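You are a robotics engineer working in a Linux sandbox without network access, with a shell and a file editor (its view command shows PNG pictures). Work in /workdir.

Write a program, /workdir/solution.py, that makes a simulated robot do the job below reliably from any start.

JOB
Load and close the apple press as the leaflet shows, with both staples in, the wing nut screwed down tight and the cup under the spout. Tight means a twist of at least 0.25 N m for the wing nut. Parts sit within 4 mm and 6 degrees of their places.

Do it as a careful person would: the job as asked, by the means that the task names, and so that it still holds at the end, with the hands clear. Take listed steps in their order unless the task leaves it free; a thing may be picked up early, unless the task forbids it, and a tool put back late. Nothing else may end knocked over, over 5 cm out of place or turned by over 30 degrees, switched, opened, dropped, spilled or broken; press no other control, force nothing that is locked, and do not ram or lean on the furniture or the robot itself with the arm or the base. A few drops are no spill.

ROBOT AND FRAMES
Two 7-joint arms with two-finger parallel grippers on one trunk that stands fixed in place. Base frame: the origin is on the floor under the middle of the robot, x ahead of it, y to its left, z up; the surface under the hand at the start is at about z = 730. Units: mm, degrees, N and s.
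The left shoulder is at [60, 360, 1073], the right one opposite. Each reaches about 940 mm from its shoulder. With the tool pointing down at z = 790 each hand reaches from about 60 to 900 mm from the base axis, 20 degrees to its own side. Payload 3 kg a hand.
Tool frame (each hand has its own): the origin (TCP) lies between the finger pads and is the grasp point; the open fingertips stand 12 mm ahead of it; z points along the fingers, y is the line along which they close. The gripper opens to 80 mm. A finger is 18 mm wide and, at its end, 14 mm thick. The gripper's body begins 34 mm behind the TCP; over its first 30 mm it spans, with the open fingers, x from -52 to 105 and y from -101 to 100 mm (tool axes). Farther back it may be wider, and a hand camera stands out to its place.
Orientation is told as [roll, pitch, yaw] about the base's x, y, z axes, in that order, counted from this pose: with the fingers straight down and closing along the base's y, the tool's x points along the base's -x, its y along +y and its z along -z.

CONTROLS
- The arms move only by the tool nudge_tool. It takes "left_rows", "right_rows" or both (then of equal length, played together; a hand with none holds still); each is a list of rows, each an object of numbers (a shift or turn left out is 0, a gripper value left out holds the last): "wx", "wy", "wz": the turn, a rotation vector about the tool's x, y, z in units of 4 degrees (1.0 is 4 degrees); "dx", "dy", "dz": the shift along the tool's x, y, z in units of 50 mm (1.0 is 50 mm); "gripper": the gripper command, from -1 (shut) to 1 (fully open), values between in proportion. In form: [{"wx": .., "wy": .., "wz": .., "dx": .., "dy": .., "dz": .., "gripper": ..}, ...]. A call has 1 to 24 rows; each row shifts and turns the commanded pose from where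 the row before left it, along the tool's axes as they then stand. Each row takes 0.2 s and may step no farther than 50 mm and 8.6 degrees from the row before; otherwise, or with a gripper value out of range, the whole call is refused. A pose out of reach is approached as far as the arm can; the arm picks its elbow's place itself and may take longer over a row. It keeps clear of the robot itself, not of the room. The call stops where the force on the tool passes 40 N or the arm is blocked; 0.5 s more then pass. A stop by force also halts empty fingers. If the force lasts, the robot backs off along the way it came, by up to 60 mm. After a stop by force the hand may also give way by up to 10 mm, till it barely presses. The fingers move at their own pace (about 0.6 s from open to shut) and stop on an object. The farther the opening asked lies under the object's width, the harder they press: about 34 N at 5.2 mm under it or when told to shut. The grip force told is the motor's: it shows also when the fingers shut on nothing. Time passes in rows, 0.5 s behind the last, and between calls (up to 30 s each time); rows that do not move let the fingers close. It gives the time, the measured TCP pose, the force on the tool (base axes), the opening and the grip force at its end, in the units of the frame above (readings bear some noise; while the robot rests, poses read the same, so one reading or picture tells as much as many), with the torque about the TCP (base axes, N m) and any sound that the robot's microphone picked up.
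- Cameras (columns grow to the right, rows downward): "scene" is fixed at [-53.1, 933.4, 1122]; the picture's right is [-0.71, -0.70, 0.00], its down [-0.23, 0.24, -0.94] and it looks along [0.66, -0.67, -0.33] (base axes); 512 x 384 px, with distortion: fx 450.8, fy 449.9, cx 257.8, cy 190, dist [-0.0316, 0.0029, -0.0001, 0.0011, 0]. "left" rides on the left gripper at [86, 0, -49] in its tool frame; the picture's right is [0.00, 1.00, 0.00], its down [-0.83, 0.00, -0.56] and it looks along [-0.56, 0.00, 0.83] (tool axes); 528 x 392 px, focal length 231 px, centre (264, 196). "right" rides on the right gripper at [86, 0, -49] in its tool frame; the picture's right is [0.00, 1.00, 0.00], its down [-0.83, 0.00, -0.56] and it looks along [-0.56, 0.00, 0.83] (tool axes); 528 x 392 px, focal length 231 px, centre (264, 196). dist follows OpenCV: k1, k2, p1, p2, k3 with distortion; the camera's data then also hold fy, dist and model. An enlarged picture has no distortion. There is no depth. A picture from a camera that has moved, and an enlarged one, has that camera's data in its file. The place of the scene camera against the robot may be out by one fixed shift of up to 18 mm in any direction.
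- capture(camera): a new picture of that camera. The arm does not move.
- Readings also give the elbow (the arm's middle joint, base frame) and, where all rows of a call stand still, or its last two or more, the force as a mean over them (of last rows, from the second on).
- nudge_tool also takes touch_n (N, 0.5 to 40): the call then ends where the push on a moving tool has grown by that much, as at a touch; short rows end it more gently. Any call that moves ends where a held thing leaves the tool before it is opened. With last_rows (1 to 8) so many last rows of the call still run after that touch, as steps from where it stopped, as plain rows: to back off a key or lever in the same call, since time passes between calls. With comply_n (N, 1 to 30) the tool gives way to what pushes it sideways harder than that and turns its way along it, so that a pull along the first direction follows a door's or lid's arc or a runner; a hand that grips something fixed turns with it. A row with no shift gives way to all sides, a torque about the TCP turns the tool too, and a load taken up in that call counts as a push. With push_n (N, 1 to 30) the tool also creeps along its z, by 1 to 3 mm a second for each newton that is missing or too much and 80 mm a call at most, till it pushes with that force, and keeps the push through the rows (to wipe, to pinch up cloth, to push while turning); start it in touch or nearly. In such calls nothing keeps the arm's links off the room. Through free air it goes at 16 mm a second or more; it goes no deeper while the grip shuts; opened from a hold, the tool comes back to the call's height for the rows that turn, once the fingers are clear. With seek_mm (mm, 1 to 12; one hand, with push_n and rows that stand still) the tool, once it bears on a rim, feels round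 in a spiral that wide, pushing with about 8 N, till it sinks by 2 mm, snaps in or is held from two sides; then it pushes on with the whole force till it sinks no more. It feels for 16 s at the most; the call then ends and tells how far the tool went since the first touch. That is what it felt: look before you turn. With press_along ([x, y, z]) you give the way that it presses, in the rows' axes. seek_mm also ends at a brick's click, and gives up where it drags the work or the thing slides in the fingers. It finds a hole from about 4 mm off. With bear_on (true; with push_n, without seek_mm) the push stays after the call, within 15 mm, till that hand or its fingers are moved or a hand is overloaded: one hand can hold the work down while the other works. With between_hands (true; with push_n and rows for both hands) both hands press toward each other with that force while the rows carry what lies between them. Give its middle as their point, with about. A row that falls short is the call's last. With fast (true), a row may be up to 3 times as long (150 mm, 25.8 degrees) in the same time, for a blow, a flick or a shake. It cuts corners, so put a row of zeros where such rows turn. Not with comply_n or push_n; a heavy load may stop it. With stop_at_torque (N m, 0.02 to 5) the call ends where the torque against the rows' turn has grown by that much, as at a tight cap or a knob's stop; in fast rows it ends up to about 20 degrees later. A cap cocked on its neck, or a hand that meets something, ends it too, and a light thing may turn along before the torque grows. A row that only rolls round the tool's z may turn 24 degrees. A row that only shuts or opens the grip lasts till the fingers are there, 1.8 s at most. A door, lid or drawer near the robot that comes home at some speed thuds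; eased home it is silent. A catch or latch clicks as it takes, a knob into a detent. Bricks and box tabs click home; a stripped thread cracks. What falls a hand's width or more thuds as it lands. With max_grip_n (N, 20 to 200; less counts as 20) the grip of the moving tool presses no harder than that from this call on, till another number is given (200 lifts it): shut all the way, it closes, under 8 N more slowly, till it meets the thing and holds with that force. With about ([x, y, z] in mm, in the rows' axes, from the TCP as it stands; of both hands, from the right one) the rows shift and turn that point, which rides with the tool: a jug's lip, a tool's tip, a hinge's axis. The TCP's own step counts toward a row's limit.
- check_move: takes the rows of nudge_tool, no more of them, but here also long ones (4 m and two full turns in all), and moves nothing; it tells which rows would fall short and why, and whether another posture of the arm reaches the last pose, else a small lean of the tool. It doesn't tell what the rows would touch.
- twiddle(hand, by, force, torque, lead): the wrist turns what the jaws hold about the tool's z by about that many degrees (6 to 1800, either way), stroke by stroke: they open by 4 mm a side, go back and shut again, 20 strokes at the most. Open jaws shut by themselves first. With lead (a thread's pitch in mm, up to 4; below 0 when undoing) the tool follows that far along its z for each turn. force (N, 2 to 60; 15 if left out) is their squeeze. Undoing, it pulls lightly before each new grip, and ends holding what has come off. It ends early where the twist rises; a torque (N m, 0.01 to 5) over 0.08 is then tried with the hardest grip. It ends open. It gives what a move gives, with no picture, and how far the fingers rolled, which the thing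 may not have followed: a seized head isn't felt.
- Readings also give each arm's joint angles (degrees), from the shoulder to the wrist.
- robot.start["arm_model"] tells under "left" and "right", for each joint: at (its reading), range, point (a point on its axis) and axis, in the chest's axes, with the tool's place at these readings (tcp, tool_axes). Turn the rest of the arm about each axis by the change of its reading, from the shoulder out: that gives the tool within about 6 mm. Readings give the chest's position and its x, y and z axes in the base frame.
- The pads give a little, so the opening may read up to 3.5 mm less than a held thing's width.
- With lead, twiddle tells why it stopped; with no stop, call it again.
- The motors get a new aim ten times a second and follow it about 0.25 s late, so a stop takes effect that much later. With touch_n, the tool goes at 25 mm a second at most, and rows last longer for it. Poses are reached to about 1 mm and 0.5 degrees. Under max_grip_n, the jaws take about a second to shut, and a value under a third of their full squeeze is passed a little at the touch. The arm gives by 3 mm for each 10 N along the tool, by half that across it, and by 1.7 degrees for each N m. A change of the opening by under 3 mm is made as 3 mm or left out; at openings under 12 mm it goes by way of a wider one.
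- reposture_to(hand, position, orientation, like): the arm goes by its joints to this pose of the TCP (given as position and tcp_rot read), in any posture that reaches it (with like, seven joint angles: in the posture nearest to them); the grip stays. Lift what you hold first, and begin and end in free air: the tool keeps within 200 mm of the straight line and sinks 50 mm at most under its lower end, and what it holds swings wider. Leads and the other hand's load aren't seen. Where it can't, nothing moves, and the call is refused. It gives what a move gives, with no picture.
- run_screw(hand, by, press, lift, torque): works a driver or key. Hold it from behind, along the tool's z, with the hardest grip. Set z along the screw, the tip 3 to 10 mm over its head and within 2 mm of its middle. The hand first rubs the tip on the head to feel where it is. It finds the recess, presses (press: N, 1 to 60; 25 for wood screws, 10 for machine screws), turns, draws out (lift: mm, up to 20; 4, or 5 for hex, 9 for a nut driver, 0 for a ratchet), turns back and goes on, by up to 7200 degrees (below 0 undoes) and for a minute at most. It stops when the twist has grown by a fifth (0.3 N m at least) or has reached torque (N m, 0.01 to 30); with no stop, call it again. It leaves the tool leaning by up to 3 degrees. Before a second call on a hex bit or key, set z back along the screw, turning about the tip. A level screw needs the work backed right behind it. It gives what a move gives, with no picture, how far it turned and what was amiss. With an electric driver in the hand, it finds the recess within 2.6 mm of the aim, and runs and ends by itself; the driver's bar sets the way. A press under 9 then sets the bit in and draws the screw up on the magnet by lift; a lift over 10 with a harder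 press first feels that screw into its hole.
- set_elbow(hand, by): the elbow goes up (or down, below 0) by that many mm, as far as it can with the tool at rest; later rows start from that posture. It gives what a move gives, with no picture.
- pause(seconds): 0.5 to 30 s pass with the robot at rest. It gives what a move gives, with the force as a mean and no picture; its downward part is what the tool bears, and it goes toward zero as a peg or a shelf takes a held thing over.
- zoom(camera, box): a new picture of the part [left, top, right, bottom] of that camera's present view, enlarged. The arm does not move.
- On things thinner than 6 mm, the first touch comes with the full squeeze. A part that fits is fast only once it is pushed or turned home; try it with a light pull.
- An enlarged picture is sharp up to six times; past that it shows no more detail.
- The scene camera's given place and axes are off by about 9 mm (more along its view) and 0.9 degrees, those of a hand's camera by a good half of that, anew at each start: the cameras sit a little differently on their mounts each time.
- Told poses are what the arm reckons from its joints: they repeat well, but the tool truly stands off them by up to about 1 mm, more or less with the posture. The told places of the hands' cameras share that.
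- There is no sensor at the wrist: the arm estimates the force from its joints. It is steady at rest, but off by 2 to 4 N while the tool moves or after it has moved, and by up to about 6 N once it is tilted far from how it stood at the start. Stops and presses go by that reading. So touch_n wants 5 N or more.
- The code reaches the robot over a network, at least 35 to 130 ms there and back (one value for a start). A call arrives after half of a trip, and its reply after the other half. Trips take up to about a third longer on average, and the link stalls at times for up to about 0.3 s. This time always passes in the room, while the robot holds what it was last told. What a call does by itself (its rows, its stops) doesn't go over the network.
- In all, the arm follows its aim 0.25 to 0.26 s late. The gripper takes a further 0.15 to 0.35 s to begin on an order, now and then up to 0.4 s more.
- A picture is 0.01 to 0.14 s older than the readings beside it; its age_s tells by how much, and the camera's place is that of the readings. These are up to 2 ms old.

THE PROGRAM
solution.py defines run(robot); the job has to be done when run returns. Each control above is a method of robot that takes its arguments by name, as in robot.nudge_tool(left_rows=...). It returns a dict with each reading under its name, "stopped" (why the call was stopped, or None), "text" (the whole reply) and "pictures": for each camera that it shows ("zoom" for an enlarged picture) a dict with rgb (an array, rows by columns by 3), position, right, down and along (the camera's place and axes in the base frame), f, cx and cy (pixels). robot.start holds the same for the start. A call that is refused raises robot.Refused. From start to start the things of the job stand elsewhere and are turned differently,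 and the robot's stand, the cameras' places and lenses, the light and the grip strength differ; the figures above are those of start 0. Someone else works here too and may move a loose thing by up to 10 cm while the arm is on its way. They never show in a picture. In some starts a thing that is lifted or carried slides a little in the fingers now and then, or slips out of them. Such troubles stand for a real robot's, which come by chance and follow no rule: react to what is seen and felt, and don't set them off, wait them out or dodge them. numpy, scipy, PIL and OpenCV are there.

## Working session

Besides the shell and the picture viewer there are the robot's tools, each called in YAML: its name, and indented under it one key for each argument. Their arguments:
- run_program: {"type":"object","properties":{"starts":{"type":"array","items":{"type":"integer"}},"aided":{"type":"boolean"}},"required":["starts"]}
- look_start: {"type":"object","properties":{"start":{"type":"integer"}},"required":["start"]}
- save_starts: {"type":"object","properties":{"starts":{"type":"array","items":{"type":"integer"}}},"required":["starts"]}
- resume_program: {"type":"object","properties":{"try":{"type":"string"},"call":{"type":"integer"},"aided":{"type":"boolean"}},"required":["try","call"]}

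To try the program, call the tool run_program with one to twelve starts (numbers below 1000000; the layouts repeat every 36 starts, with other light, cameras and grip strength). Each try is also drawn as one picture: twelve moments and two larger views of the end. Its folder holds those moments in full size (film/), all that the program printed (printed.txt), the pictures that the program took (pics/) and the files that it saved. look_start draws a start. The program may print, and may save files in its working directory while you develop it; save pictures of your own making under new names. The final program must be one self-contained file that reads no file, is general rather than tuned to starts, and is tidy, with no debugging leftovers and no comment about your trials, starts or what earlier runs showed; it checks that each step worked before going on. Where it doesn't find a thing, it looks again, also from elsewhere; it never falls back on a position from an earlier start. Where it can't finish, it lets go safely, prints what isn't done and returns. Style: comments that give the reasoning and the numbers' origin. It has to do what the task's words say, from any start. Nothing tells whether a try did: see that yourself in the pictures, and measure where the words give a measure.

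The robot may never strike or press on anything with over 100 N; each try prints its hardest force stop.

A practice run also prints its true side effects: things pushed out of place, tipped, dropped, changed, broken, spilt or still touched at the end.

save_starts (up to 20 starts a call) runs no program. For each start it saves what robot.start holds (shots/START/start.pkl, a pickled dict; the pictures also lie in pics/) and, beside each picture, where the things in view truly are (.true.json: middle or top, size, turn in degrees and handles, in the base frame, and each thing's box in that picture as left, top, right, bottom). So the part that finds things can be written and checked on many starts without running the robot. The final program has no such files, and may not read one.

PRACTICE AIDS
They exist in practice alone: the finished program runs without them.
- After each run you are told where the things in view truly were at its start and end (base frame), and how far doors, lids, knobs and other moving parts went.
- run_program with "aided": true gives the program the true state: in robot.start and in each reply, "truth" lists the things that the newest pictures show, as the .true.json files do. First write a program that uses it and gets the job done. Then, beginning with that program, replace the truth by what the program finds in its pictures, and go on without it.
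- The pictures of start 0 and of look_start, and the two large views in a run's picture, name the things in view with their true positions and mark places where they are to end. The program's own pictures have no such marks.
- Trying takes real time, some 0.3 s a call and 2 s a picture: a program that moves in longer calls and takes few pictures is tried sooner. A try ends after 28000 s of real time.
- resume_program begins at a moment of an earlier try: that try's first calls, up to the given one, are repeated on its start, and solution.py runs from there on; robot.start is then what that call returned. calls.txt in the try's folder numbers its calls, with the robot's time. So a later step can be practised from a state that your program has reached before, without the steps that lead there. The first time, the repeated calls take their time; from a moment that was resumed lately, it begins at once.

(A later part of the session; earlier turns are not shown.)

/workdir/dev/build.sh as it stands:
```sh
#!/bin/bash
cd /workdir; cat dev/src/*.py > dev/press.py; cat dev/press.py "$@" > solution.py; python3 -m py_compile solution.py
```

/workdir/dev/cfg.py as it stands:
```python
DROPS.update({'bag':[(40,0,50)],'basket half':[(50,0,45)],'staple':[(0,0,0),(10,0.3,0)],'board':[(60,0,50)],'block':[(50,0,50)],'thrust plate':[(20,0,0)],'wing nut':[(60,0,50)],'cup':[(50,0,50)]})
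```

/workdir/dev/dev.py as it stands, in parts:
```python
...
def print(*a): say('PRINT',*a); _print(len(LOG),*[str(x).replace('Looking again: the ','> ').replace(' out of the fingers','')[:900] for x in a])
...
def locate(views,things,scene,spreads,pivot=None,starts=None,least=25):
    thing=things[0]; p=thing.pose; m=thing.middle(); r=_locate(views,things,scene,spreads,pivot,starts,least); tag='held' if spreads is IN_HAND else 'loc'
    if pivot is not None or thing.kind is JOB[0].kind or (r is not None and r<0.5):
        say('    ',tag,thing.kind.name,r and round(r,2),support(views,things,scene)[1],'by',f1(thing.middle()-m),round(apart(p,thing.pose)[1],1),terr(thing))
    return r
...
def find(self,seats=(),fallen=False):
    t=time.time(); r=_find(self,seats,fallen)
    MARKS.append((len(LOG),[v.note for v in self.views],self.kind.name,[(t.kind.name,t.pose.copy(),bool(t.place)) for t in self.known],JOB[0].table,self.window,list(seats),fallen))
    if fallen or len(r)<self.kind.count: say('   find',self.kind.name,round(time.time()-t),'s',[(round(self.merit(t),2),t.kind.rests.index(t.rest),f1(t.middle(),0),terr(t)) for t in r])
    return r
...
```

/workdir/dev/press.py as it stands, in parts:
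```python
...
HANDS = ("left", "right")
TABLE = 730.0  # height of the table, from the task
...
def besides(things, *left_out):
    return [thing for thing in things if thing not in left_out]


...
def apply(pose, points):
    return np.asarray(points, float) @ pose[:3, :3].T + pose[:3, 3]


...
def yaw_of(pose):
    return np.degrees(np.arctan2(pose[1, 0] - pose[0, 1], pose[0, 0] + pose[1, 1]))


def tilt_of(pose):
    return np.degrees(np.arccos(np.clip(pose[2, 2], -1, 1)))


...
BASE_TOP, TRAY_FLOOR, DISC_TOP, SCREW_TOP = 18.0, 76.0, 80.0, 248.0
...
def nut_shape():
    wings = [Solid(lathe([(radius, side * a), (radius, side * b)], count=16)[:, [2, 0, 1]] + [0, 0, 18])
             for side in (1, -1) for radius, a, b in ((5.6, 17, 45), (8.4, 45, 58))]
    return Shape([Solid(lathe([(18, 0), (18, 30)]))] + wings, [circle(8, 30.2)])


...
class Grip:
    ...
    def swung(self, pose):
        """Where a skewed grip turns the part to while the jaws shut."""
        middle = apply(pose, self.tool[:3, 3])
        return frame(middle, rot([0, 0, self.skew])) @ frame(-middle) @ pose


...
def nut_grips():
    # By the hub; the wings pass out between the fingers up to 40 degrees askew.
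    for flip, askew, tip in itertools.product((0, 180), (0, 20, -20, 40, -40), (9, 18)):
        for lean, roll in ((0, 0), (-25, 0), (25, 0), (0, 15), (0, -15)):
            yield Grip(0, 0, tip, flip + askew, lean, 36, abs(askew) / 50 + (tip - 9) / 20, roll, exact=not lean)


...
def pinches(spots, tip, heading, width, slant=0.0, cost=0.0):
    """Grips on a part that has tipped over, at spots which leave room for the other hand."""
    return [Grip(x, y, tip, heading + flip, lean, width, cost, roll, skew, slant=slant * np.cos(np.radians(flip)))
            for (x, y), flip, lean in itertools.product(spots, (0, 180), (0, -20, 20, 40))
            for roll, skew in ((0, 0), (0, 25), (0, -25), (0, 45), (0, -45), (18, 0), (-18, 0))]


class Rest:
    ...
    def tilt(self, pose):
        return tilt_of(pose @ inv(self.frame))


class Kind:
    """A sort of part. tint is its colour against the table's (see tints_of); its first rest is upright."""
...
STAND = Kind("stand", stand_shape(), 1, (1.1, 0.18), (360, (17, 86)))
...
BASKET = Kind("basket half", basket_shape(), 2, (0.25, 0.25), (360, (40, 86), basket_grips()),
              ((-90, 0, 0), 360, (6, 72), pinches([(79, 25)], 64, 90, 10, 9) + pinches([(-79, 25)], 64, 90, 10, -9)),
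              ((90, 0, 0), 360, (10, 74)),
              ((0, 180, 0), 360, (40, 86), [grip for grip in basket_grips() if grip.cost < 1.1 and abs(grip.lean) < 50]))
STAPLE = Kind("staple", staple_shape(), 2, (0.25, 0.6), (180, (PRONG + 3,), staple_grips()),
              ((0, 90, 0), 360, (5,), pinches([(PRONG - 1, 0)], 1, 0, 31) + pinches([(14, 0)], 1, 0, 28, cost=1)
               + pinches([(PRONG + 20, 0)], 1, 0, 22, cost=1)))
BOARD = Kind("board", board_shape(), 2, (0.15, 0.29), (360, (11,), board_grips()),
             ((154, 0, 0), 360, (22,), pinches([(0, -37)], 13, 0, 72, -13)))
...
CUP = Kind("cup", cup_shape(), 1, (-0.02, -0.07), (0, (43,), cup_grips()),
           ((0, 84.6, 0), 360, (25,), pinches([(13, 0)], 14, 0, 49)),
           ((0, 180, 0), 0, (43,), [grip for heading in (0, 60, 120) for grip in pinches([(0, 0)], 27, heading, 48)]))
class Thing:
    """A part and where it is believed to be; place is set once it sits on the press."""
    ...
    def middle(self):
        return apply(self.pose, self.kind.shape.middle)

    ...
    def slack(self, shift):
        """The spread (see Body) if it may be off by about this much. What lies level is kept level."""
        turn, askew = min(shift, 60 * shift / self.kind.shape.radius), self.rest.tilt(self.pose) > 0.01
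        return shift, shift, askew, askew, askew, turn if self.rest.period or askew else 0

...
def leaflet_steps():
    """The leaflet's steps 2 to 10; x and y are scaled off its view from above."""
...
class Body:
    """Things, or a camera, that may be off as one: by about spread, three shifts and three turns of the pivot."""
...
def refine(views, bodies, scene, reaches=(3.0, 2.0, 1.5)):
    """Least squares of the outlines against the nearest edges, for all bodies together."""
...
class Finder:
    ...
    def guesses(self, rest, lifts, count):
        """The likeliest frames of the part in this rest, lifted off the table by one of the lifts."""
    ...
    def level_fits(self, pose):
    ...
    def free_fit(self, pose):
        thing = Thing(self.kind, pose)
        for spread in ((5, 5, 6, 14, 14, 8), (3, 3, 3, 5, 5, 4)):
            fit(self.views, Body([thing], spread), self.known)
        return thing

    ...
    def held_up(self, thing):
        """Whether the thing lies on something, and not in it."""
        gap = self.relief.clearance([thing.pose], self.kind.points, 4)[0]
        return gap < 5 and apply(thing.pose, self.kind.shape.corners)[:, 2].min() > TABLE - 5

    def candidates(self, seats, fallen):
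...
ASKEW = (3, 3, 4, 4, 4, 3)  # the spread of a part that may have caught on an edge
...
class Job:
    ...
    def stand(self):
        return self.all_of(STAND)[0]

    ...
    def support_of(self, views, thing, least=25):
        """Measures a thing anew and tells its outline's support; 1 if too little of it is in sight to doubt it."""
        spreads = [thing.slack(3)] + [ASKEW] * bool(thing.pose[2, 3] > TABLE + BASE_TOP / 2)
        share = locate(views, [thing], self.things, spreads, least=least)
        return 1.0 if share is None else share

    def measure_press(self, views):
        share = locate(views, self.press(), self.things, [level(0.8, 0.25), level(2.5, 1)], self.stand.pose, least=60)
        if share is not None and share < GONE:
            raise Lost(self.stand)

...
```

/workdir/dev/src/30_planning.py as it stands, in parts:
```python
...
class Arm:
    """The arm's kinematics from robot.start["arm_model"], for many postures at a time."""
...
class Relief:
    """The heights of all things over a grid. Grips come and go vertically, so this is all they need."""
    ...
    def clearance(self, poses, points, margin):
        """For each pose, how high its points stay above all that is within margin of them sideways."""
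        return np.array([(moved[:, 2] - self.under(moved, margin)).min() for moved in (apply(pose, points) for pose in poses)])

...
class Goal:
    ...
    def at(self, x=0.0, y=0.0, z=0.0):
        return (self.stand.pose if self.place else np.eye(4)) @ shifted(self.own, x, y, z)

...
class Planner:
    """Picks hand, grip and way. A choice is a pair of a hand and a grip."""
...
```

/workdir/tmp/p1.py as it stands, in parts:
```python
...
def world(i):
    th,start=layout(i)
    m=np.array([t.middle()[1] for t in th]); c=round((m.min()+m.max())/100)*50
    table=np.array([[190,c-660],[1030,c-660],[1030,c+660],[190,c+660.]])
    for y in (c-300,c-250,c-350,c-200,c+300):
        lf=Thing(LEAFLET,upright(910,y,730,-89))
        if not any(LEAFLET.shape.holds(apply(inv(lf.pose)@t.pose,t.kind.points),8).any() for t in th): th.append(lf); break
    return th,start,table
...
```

```bash
cd /workdir; export OMP_NUM_THREADS=1 OPENBLAS_NUM_THREADS=1
cat > tmp/ed.py <<'E'
class Ed:
    def __init__(s,n):
        import glob; s.p=glob.glob(f'/workdir/dev/src/{n}*.py')[0] if n[0].isdigit() else n; s.s=open(s.p).read()
    def rep(s,a,b):
        assert s.s.count(a)==1,(s.s.count(a),a); s.s=s.s.replace(a,b); s.save(); return s
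    def cut(s,a,b,new):
        i=s.s.index(a); j=s.s.index(b,i) if b else len(s.s); s.s=s.s[:i]+new+s.s[j:]; s.save(); return s
    def save(s): open(s.p,'w').write(s.s)
E
python3 - <<'E'
import sys; sys.path.insert(0,'tmp')
from ed import Ed
e=Ed('60')
e.cut('    def support_of(','    def measure_press(','''    def support_of(self, views, thing, least=25):
        """Measures a thing anew and tells its outline's support; 1 if too little of it is in sight to doubt it."""
        share = locate(views, [thing], self.things, [thing.slack(3)], least=least)
        if share is None:
            return 1.0
        if thing.pose[2, 3] > TABLE + BASE_TOP / 2:
            askew = Thing(thing.kind, thing.pose)
            better = locate(views, [askew], besides(self.things, thing), [ASKEW], least=least) or 0.0
            if better > share + 0.1 and askew.rest.tilt(askew.pose) > LEVEL:
                thing.pose, share = askew.pose, better
        return share

''')
e=Ed('50')
e.rep("WORKSPACE =","LEVEL = 6.0  # a fit that is free to tilt does so by up to 5 degrees on a part that lies level\nWORKSPACE =")
e.cut("    def candidates(","    def find(",'''    def candidates(self, seats, fallen):
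        """Fitted parts, each with how much less it counts: a fit that is free to tilt matches more easily."""
        for pose in seats:
            thing = Thing(self.kind, pose)
            refine(self.views, [Body([thing], thing.slack(2))], self.known)
            yield thing, 0.0
        for rest in self.kind.rests if fallen else self.kind.rests[:1]:
            if rest is not STAPLE.upright:
                for pose in self.guesses(rest, [0], 4 if fallen else 2 * self.kind.count + 4):
                    yield from ((thing, 0.0) for thing in self.level_fits(pose))
            for pose in self.guesses(rest, np.arange(0, self.floor.max() + self.STEP, self.STEP), 8 * fallen):
                thing = self.free_fit(pose)
                lying = thing.pose @ inv(thing.rest.centred)
                if tilt_of(lying) < LEVEL and abs(lying[2, 3] - TABLE) < 4:
                    yield from ((thing, 0.0) for thing in self.level_fits(thing.rest.at(*lying[:2, 3], TABLE, yaw_of(lying))))
                elif self.held_up(thing):
                    yield thing, 0.06

''')
e.rep("            for pose in self.guesses(rest, np.arange(0, self.floor.max() + self.STEP, self.STEP), 8 * fallen):","            for pose in self.guesses(rest, np.arange(0, self.floor.max() + self.STEP, self.STEP), 8) if fallen else ():")
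e=Ed('20')
e.cut('NUT = Kind(','CUP = Kind(','''NUT = Kind("wing nut", nut_shape(), 1, (0.9, 0.08), (180, (18,), nut_grips()),
           ((90, 0, 0), 360, (18,), pinches([(33, -18), (-33, -18)], 7, 0, 11) + pinches([(50, -18), (-50, -18)], 7, 0, 17)
            + pinches([(0, -15)], 7, 0, 30) + pinches([(0, -1)], 7, 90, 36, cost=1)),
           ((180, 0, 0), 180, (12,), pinches([(33, 0), (-33, 0)], 2, 0, 11) + pinches([(0, 0)], 9, 0, 36)))
''')
E
./dev/build.sh dev/dev.py dev/cfg.py
cat > tmp/p4.py <<'E'
import sys,time; sys.path.insert(0,'/workdir/dev'); sys.path.insert(0,'/workdir/tmp')
from p1 import *
from collections import defaultdict
# share of landings near the pick at which some grip fits
stat=defaultdict(lambda:[0,0]); bad=[]
for i in map(int,sys.argv[1:]):
    rng=np.random.default_rng(i)
    th,start,table=world(i); pl=Planner({h:Arm(start,h) for h in HANDS}); stand=[t for t in th if t.kind is STAND][0]
    for k,step in enumerate(leaflet_steps()):
        kind=step[0].kind
        for pc in step:
            cand=[t for t in th if t.kind is kind and t.place is None]
            if not cand: continue
            t=cand[0]; keep=t.pose; others=besides(th,*cand[1:]) if kind is STAPLE else th
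            rel=Relief(besides(others,t))
            for r,rest in enumerate(kind.rests):
                if not rest.choices or rest is STAPLE.upright or (r==len(kind.rests)-1 and kind in (BASKET,CUP,BOARD)): continue
                for rep in range(3 if kind is STAPLE else 1):
                    for _ in range(200):
                        t.pose=rest.at(*(apply(keep,kind.shape.middle)[:2]+rng.normal(size=2)*(35 if r else 15)),730,rng.uniform(0,360) if r else yaw_of(keep)+rng.normal()*15)
                        if rel.clearance([t.pose],kind.points,0)[0]>-1: break
                    else: continue
                    takes=pl.takes([t.pose],rest.choices,Relief(others))[0]
                    takes=[c for c in takes if not c[1].skew or rel.clearance([c[1].swung(t.pose)],kind.points,4)[0]>-1]
                    stat[kind.name,r][0]+=bool(takes); stat[kind.name,r][1]+=1
                    if not takes: bad.append((i,kind.name,r,np.round(t.middle()[:2]).tolist(),min(besides(others,t),key=lambda o:cKDTree(apply(o.pose,o.kind.points)).query(apply(t.pose,kind.points))[0].min()).kind.name))
            t.pose,t.place=stand.pose@pc.pose,pc
print(dict(stat)); print(bad)
E
(timeout 550 python3 tmp/p4.py $(seq 0 17) > tmp/o1.txt 2>&1 &); timeout 550 python3 tmp/p4.py $(seq 18 35) > tmp/o2.txt 2>&1; sleep 15; cat tmp/o1.txt tmp/o2.txt
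```

```text
{('bag', 0): [36, 36], ('bag', 1): [28, 36], ('bag', 2): [31, 36], ('basket half', 0): [36, 36], ('basket half', 1): [36, 36], ('staple', 1): [99, 108], ('board', 0): [36, 36], ('block', 0): [71, 72], ('block', 1): [72, 72], ('thrust plate', 0): [18, 18], ('wing nut', 0): [18, 18], ('wing nut', 1): [18, 18], ('wing nut', 2): [18, 18], ('cup', 0): [18, 18], ('cup', 1): [18, 18]}
[(0, 'staple', 1, [705.0, 688.0], 'staple holder'), (0, 'staple', 1, [629.0, 587.0], 'staple holder'), (1, 'bag', 1, [869.0, 701.0], 'staple holder'), (2, 'bag', 1, [701.0, 463.0], 'basket half'), (4, 'bag', 2, [963.0, 446.0], 'basket half'), (4, 'staple', 1, [599.0, 620.0], 'staple holder'), (4, 'staple', 1, [680.0, 519.0], 'staple holder'), (4, 'staple', 1, [551.0, 609.0], 'staple holder'), (5, 'staple', 1, [576.0, 812.0], 'staple holder'), (6, 'bag', 1, [845.0, 508.0], 'bag'), (7, 'bag', 2, [856.0, 548.0], 'staple holder'), (7, 'staple', 1, [647.0, 675.0], 'staple holder'), (8, 'bag', 2, [886.0, 275.0], 'stand'), (8, 'bag', 1, [823.0, 655.0], 'staple holder'), (9, 'bag', 2, [848.0, 390.0], 'stand'), (9, 'staple', 1, [603.0, 692.0], 'staple holder'), (10, 'bag', 1, [843.0, 653.0], 'staple holder'), (10, 'block', 0, [543.0, -48.0], 'block'), (11, 'bag', 1, [792.0, 129.0], 'stand'), (13, 'bag', 1, [850.0, 594.0], 'basket half'), (14, 'staple', 1, [670.0, 711.0], 'staple holder'), (16, 'bag', 2, [883.0, 283.0], 'cup'), (17, 'bag', 1, [902.0, 469.0], 'staple holder')]
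{('bag', 0): [36, 36], ('bag', 1): [24, 36], ('bag', 2): [29, 36], ('basket half', 0): [36, 36], ('basket half', 1): [36, 36], ('staple', 1): [95, 105], ('board', 0): [36, 36], ('block', 0): [71, 72], ('block', 1): [71, 72], ('thrust plate', 0): [18, 18], ('wing nut', 0): [18, 18], ('wing nut', 1): [18, 18], ('wing nut', 2): [17, 18], ('cup', 0): [17, 17], ('cup', 1): [17, 17]}
[(19, 'staple', 1, [510.0, 727.0], 'staple holder'), (21, 'bag', 2, [875.0, 747.0], 'basket half'), (21, 'staple', 1, [464.0, 726.0], 'staple holder'), (22, 'bag', 1, [1006.0, 521.0], 'staple holder'), (24, 'bag', 1, [923.0, 356.0], 'stand'), (24, 'bag', 2, [950.0, 323.0], 'stand'), (24, 'staple', 1, [857.0, 674.0], 'staple holder'), (24, 'staple', 1, [819.0, 763.0], 'staple holder'), (25, 'bag', 1, [888.0, 271.0], 'leaflet'), (25, 'bag', 1, [910.0, 620.0], 'basket half'), (25, 'block', 0, [747.0, 93.0], 'stand'), (26, 'bag', 1, [884.0, 641.0], 'cup'), (26, 'staple', 1, [495.0, 813.0], 'staple holder'), (27, 'staple', 1, [522.0, 688.0], 'staple holder'), (28, 'bag', 2, [771.0, 328.0], 'stand'), (28, 'bag', 2, [927.0, 528.0], 'basket half'), (29, 'bag', 1, [863.0, 122.0], 'stand'), (29, 'bag', 2, [880.0, 118.0], 'stand'), (30, 'bag', 1, [738.0, 388.0], 'basket half'), (30, 'staple', 1, [598.0, 684.0], 'staple holder'), (30, 'block', 1, [486.0, 5.0], 'block'), (31, 'bag', 1, [771.0, 450.0], 'basket half'), (31, 'bag', 2, [766.0, 588.0], 'staple holder'), (31, 'staple', 1, [799.0, 654.0], 'staple holder'), (32, 'wing nut', 2, [778.0, -356.0], 'leaflet'), (33, 'bag', 1, [916.0, 202.0], 'stand'), (33, 'bag', 2, [911.0, 278.0], 'stand'), (33, 'bag', 1, [918.0, 631.0], 'basket half'), (33, 'staple', 1, [682.0, 700.0], 'staple holder'), (34, 'bag', 1, [896.0, 334.0], 'bag'), (35, 'bag', 1, [959.0, 624.0],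 'staple holder'), (35, 'staple', 1, [715.0, 443.0], 'staple holder')]
```

```bash
cd /workdir; ./dev/build.sh dev/dev.py
```

```text
(no output)
```

run_program:
  starts: [96,105,97,102]
  aided: true

```text
start 96: the program ran to its end; ended at 1794 s after 1078 calls; force stops 0; side effects: none; picture: runs/022_start96/film.png
truly, at the start (base frame, mm): press stand middle [669.0, 252.0, 854.0], turned 3.0 degrees; basket half middle [451.0, 540.0, 774.0], turned 98.0 degrees; pomace bag middle [929.0, 368.0, 767.0], turned 102.0 degrees; press board middle [699.0, -24.0, 744.0], turned -99.0 degrees; basket staple middle [800.0, 705.0, 764.0], turned -98.0 degrees; press block middle [445.0, 108.0, 741.0], turned 164.0 degrees; press block middle [629.0, -188.0, 741.0], turned -18.0 degrees; basket half middle [732.0, 521.0, 774.0], turned -98.0 degrees; pomace bag middle [694.0, 819.0, 767.0], turned -1.0 degrees; press board middle [807.0, -72.0, 744.0], turned -96.0 degrees; basket staple middle [738.0, 714.0, 764.0], turned -98.0 degrees; press block middle [600.0, -38.0, 741.0], turned 165.0 degrees; press block middle [367.0, 40.0, 741.0], turned 26.0 degrees; thrust plate middle [520.0, -190.0, 740.0], turned 178.0 degrees; juice cup middle [562.0, 640.0, 752.0], turned 95.0 degrees; wing nut middle [762.0, -250.0, 745.0], turned -88.0 degrees
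truly, at the end (base frame, mm): press stand middle [669.0, 252.0, 854.0], turned 3.0 degrees; basket half middle [629.0, 293.0, 850.0], turned 3.0 degrees; pomace bag middle [631.0, 208.0, 847.0], turned -176.0 degrees; press board middle [632.0, 214.0, 898.0], turned -177.0 degrees; basket staple middle [726.0, 256.0, 880.0], turned -178.0 degrees; press block middle [671.0, 252.0, 907.0], turned -177.0 degrees; press block middle [628.0, 280.0, 929.0], turned -86.0 degrees; basket half middle [633.0, 207.0, 850.0], turned -177.0 degrees; pomace bag middle [627.0, 293.0, 847.0], turned 3.0 degrees; press board middle [629.0, 287.0, 898.0], turned 3.0 degrees; basket staple middle [537.0, 246.0, 880.0], turned -177.0 degrees; press block middle [631.0, 220.0, 929.0], turned 93.0 degrees; press block middle [590.0, 249.0, 907.0], turned 3.0 degrees; thrust plate middle [630.0, 250.0, 950.0], turned -153.0 degrees; juice cup middle [776.0, 257.0, 770.0], turned 98.0 degrees; wing nut middle [629.0, 250.0, 975.0], turned 130.0 degrees
89 > bag slipped.
120 > jaws shut to 68 mm on the bag, not to 58.
151 > jaws shut to 69 mm on the bag, not to 58.
182 > jaws shut to 69 mm on the bag, not to 58.
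225 high bag
233 high bag
240 high bag
247 high bag
252 high bag
257 high bag
258 > bag does not go down where it should.
262 high bag
526 > board slipped.
656 > block slipped.
796 > thrust plate slipped.
1078 The press is loaded and closed, the wing nut is tight and the cup is under the spout.

start 105: the program ran to its end; ended at 909 s after 416 calls; force stops 0; side effects: none; picture: runs/022_start105/film.png
truly, at the start (base frame, mm): press stand middle [674.0, 182.0, 854.0], turned -88.0 degrees; basket half middle [425.0, 366.0, 774.0], turned 13.0 degrees; pomace bag middle [914.0, 257.0, 767.0], turned 33.0 degrees; press board middle [694.0, -63.0, 744.0], turned -92.0 degrees; basket staple middle [686.0, 646.0, 764.0], turned -121.0 degrees; press block middle [464.0, 181.0, 741.0], turned -96.0 degrees; press block middle [548.0, -275.0, 741.0], turned 142.0 degrees; basket half middle [744.0, 473.0, 774.0], turned -90.0 degrees; pomace bag middle [882.0, 681.0, 767.0], turned 166.0 degrees; press board middle [797.0, -72.0, 744.0], turned -90.0 degrees; basket staple middle [633.0, 678.0, 764.0], turned -121.0 degrees; press block middle [488.0, -52.0, 741.0], turned -88.0 degrees; press block middle [509.0, -151.0, 741.0], turned 109.0 degrees; thrust plate middle [698.0, -222.0, 740.0], turned -101.0 degrees; juice cup middle [572.0, 522.0, 752.0], turned 103.0 degrees; wing nut middle [684.0, -348.0, 745.0], turned -127.0 degrees
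truly, at the end (base frame, mm): press stand middle [702.0, 194.0, 854.0], turned -89.0 degrees; basket half middle [425.0, 366.0, 774.0], turned 13.0 degrees; pomace bag middle [914.0, 257.0, 767.0], turned 33.0 degrees; press board middle [694.0, -63.0, 744.0], turned -92.0 degrees; basket staple middle [686.0, 646.0, 764.0], turned -121.0 degrees; press block middle [464.0, 181.0, 741.0], turned -96.0 degrees; press block middle [548.0, -275.0, 741.0], turned 142.0 degrees; basket half middle [744.0, 473.0, 774.0], turned -90.0 degrees; pomace bag middle [659.0, 234.0, 847.0], turned 91.0 degrees; press board middle [797.0, -72.0, 744.0], turned -90.0 degrees; basket staple middle [633.0, 678.0, 764.0], turned -121.0 degrees; press block middle [488.0, -52.0, 741.0], turned -88.0 degrees; press block middle [509.0, -151.0, 741.0], turned 109.0 degrees; thrust plate middle [698.0, -222.0, 740.0], turned -101.0 degrees; juice cup middle [572.0, 522.0, 752.0], turned 103.0 degrees; wing nut middle [684.0, -348.0, 745.0], turned -127.0 degrees
127 > stand is no longer where it was.
249 Looking again: no grip brings the bag to its place.
266 Looking again: no grip brings the bag to its place.
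284 Looking again: no grip brings the bag to its place.
302 Looking again: no grip brings the bag to its place.
320 Looking again: no grip brings the bag to its place.
338 Looking again: no grip brings the bag to its place.
356 Looking again: no grip brings the bag to its place.
374 Looking again: no grip brings the bag to its place.
392 Looking again: no grip brings the bag to its place.
410 Giving up: the bag does not get into its place.
416 Not done, since these are not in place: bag, basket half, basket half, staple, staple, board, board, block, block, block, block, thrust plate, wing nut, cup.

start 97: the program ran to its end; ended at 1088 s after 727 calls; force stops 0; side effects: none; picture: runs/022_start97/film.png
truly, at the start (base frame, mm): press stand middle [606.0, 206.0, 854.0], turned -89.0 degrees; pomace bag middle [851.0, 290.0, 767.0], turned 164.0 degrees; press board middle [630.0, -74.0, 744.0], turned -94.0 degrees; basket staple middle [537.0, 660.0, 764.0], turned -106.0 degrees; press block middle [752.0, 70.0, 741.0], turned 7.0 degrees; press block middle [538.0, -31.0, 741.0], turned -157.0 degrees; basket half middle [623.0, 493.0, 774.0], turned -87.0 degrees; pomace bag middle [867.0, 578.0, 767.0], turned -147.0 degrees; press board middle [743.0, -77.0, 744.0], turned -83.0 degrees; basket staple middle [477.0, 677.0, 764.0], turned -106.0 degrees; press block middle [357.0, -107.0, 741.0], turned -149.0 degrees; press block middle [359.0, 40.0, 741.0], turned 26.0 degrees; thrust plate middle [714.0, -249.0, 740.0], turned -10.0 degrees; juice cup middle [528.0, 448.0, 752.0], turned -83.0 degrees; wing nut middle [555.0, -296.0, 745.0], turned 34.0 degrees; leaflet middle [915.0, -114.0, 863.0], turned -90.0 degrees
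truly, at the end (base frame, mm): press stand middle [606.0, 206.0, 854.0], turned -89.0 degrees; basket half middle [649.0, 247.0, 850.0], turned -89.0 degrees; pomace bag middle [562.0, 248.0, 847.0], turned 90.0 degrees; press board middle [644.0, 247.0, 898.0], turned -90.0 degrees; press block middle [634.0, 247.0, 929.0], turned 1.0 degrees; press block middle [605.0, 286.0, 907.0], turned -90.0 degrees; basket half middle [562.0, 246.0, 850.0], turned 91.0 degrees; pomace bag middle [648.0, 248.0, 847.0], turned -89.0 degrees; press board middle [568.0, 247.0, 898.0], turned 91.0 degrees; basket staple middle [606.0, 150.0, 880.0], turned -90.0 degrees; press block middle [576.0, 246.0, 929.0], turned -179.0 degrees; press block middle [604.0, 206.0, 907.0], turned 90.0 degrees; thrust plate middle [605.0, 246.0, 950.0], turned -10.0 degrees; juice cup middle [607.0, 101.0, 770.0], turned -172.0 degrees; wing nut middle [605.0, 246.0, 975.0], turned -8.0 degrees
727 The press is loaded and closed, the wing nut is tight and the cup is under the spout.

start 102: the program ran to its end; ended at 1020 s after 693 calls; force stops 0; side effects: none; picture: runs/022_start102/film.png
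truly, at the start (base frame, mm): press stand middle [460.0, 179.0, 854.0], turned 7.0 degrees; basket half middle [631.0, 764.0, 774.0], turned -4.0 degrees; pomace bag middle [834.0, 356.0, 767.0], turned 97.0 degrees; press board middle [707.0, -111.0, 744.0], turned -96.0 degrees; basket staple middle [678.0, 662.0, 764.0], turned -72.0 degrees; press block middle [414.0, -5.0, 741.0], turned -91.0 degrees; press block middle [513.0, -34.0, 741.0], turned 153.0 degrees; basket half middle [639.0, 472.0, 774.0], turned -90.0 degrees; pomace bag middle [741.0, 394.0, 767.0], turned 89.0 degrees; press board middle [729.0, 194.0, 744.0], turned 17.0 degrees; basket staple middle [620.0, 642.0, 764.0], turned -72.0 degrees; press block middle [314.0, -54.0, 741.0], turned 163.0 degrees; press block middle [556.0, -147.0, 741.0], turned -92.0 degrees; thrust plate middle [545.0, -347.0, 740.0], turned 173.0 degrees; juice cup middle [342.0, 482.0, 752.0], turned -30.0 degrees; wing nut middle [687.0, -304.0, 745.0], turned 14.0 degrees
truly, at the end (base frame, mm): press stand middle [460.0, 179.0, 854.0], turned 7.0 degrees; basket half middle [425.0, 131.0, 850.0], turned -173.0 degrees; pomace bag middle [416.0, 217.0, 847.0], turned 7.0 degrees; press board middle [416.0, 212.0, 898.0], turned 7.0 degrees; basket staple middle [327.0, 163.0, 880.0], turned 7.0 degrees; press block middle [423.0, 145.0, 929.0], turned -84.0 degrees; press block middle [416.0, 204.0, 929.0], turned -83.0 degrees; basket half middle [415.0, 217.0, 850.0], turned 7.0 degrees; pomace bag middle [424.0, 133.0, 847.0], turned -173.0 degrees; press board middle [426.0, 136.0, 898.0], turned -173.0 degrees; basket staple middle [514.0, 187.0, 880.0], turned -173.0 degrees; press block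 middle [461.0, 178.0, 907.0], turned -173.0 degrees; press block middle [381.0, 169.0, 907.0], turned 8.0 degrees; thrust plate middle [420.0, 175.0, 950.0], turned 179.0 degrees; juice cup middle [563.0, 192.0, 770.0], turned -23.0 degrees; wing nut middle [420.0, 174.0, 975.0], turned -66.0 degrees
693 The press is loaded and closed, the wing nut is tight and the cup is under the spout.
```

```bash
cd /workdir; ls; ls runs | tail -20; wc -l dev/src/*.py
```

```text
__pycache__
dev
pics
runs
shots
solution.py
start0
tmp
016_start3
017_start3
018_start40
018_start41
018_start42
018_start43
018_start44
018_start45
018_start47
018_start48
019_start39
019_start41
019_start43
019_start47
020_start3
021_start3
022_start102
022_start105
022_start96
022_start97
   203 dev/src/10_geometry.py
   339 dev/src/20_parts.py
   479 dev/src/30_planning.py
   145 dev/src/40_hands.py
   428 dev/src/50_vision.py
   530 dev/src/60_job.py
  2124 total
```

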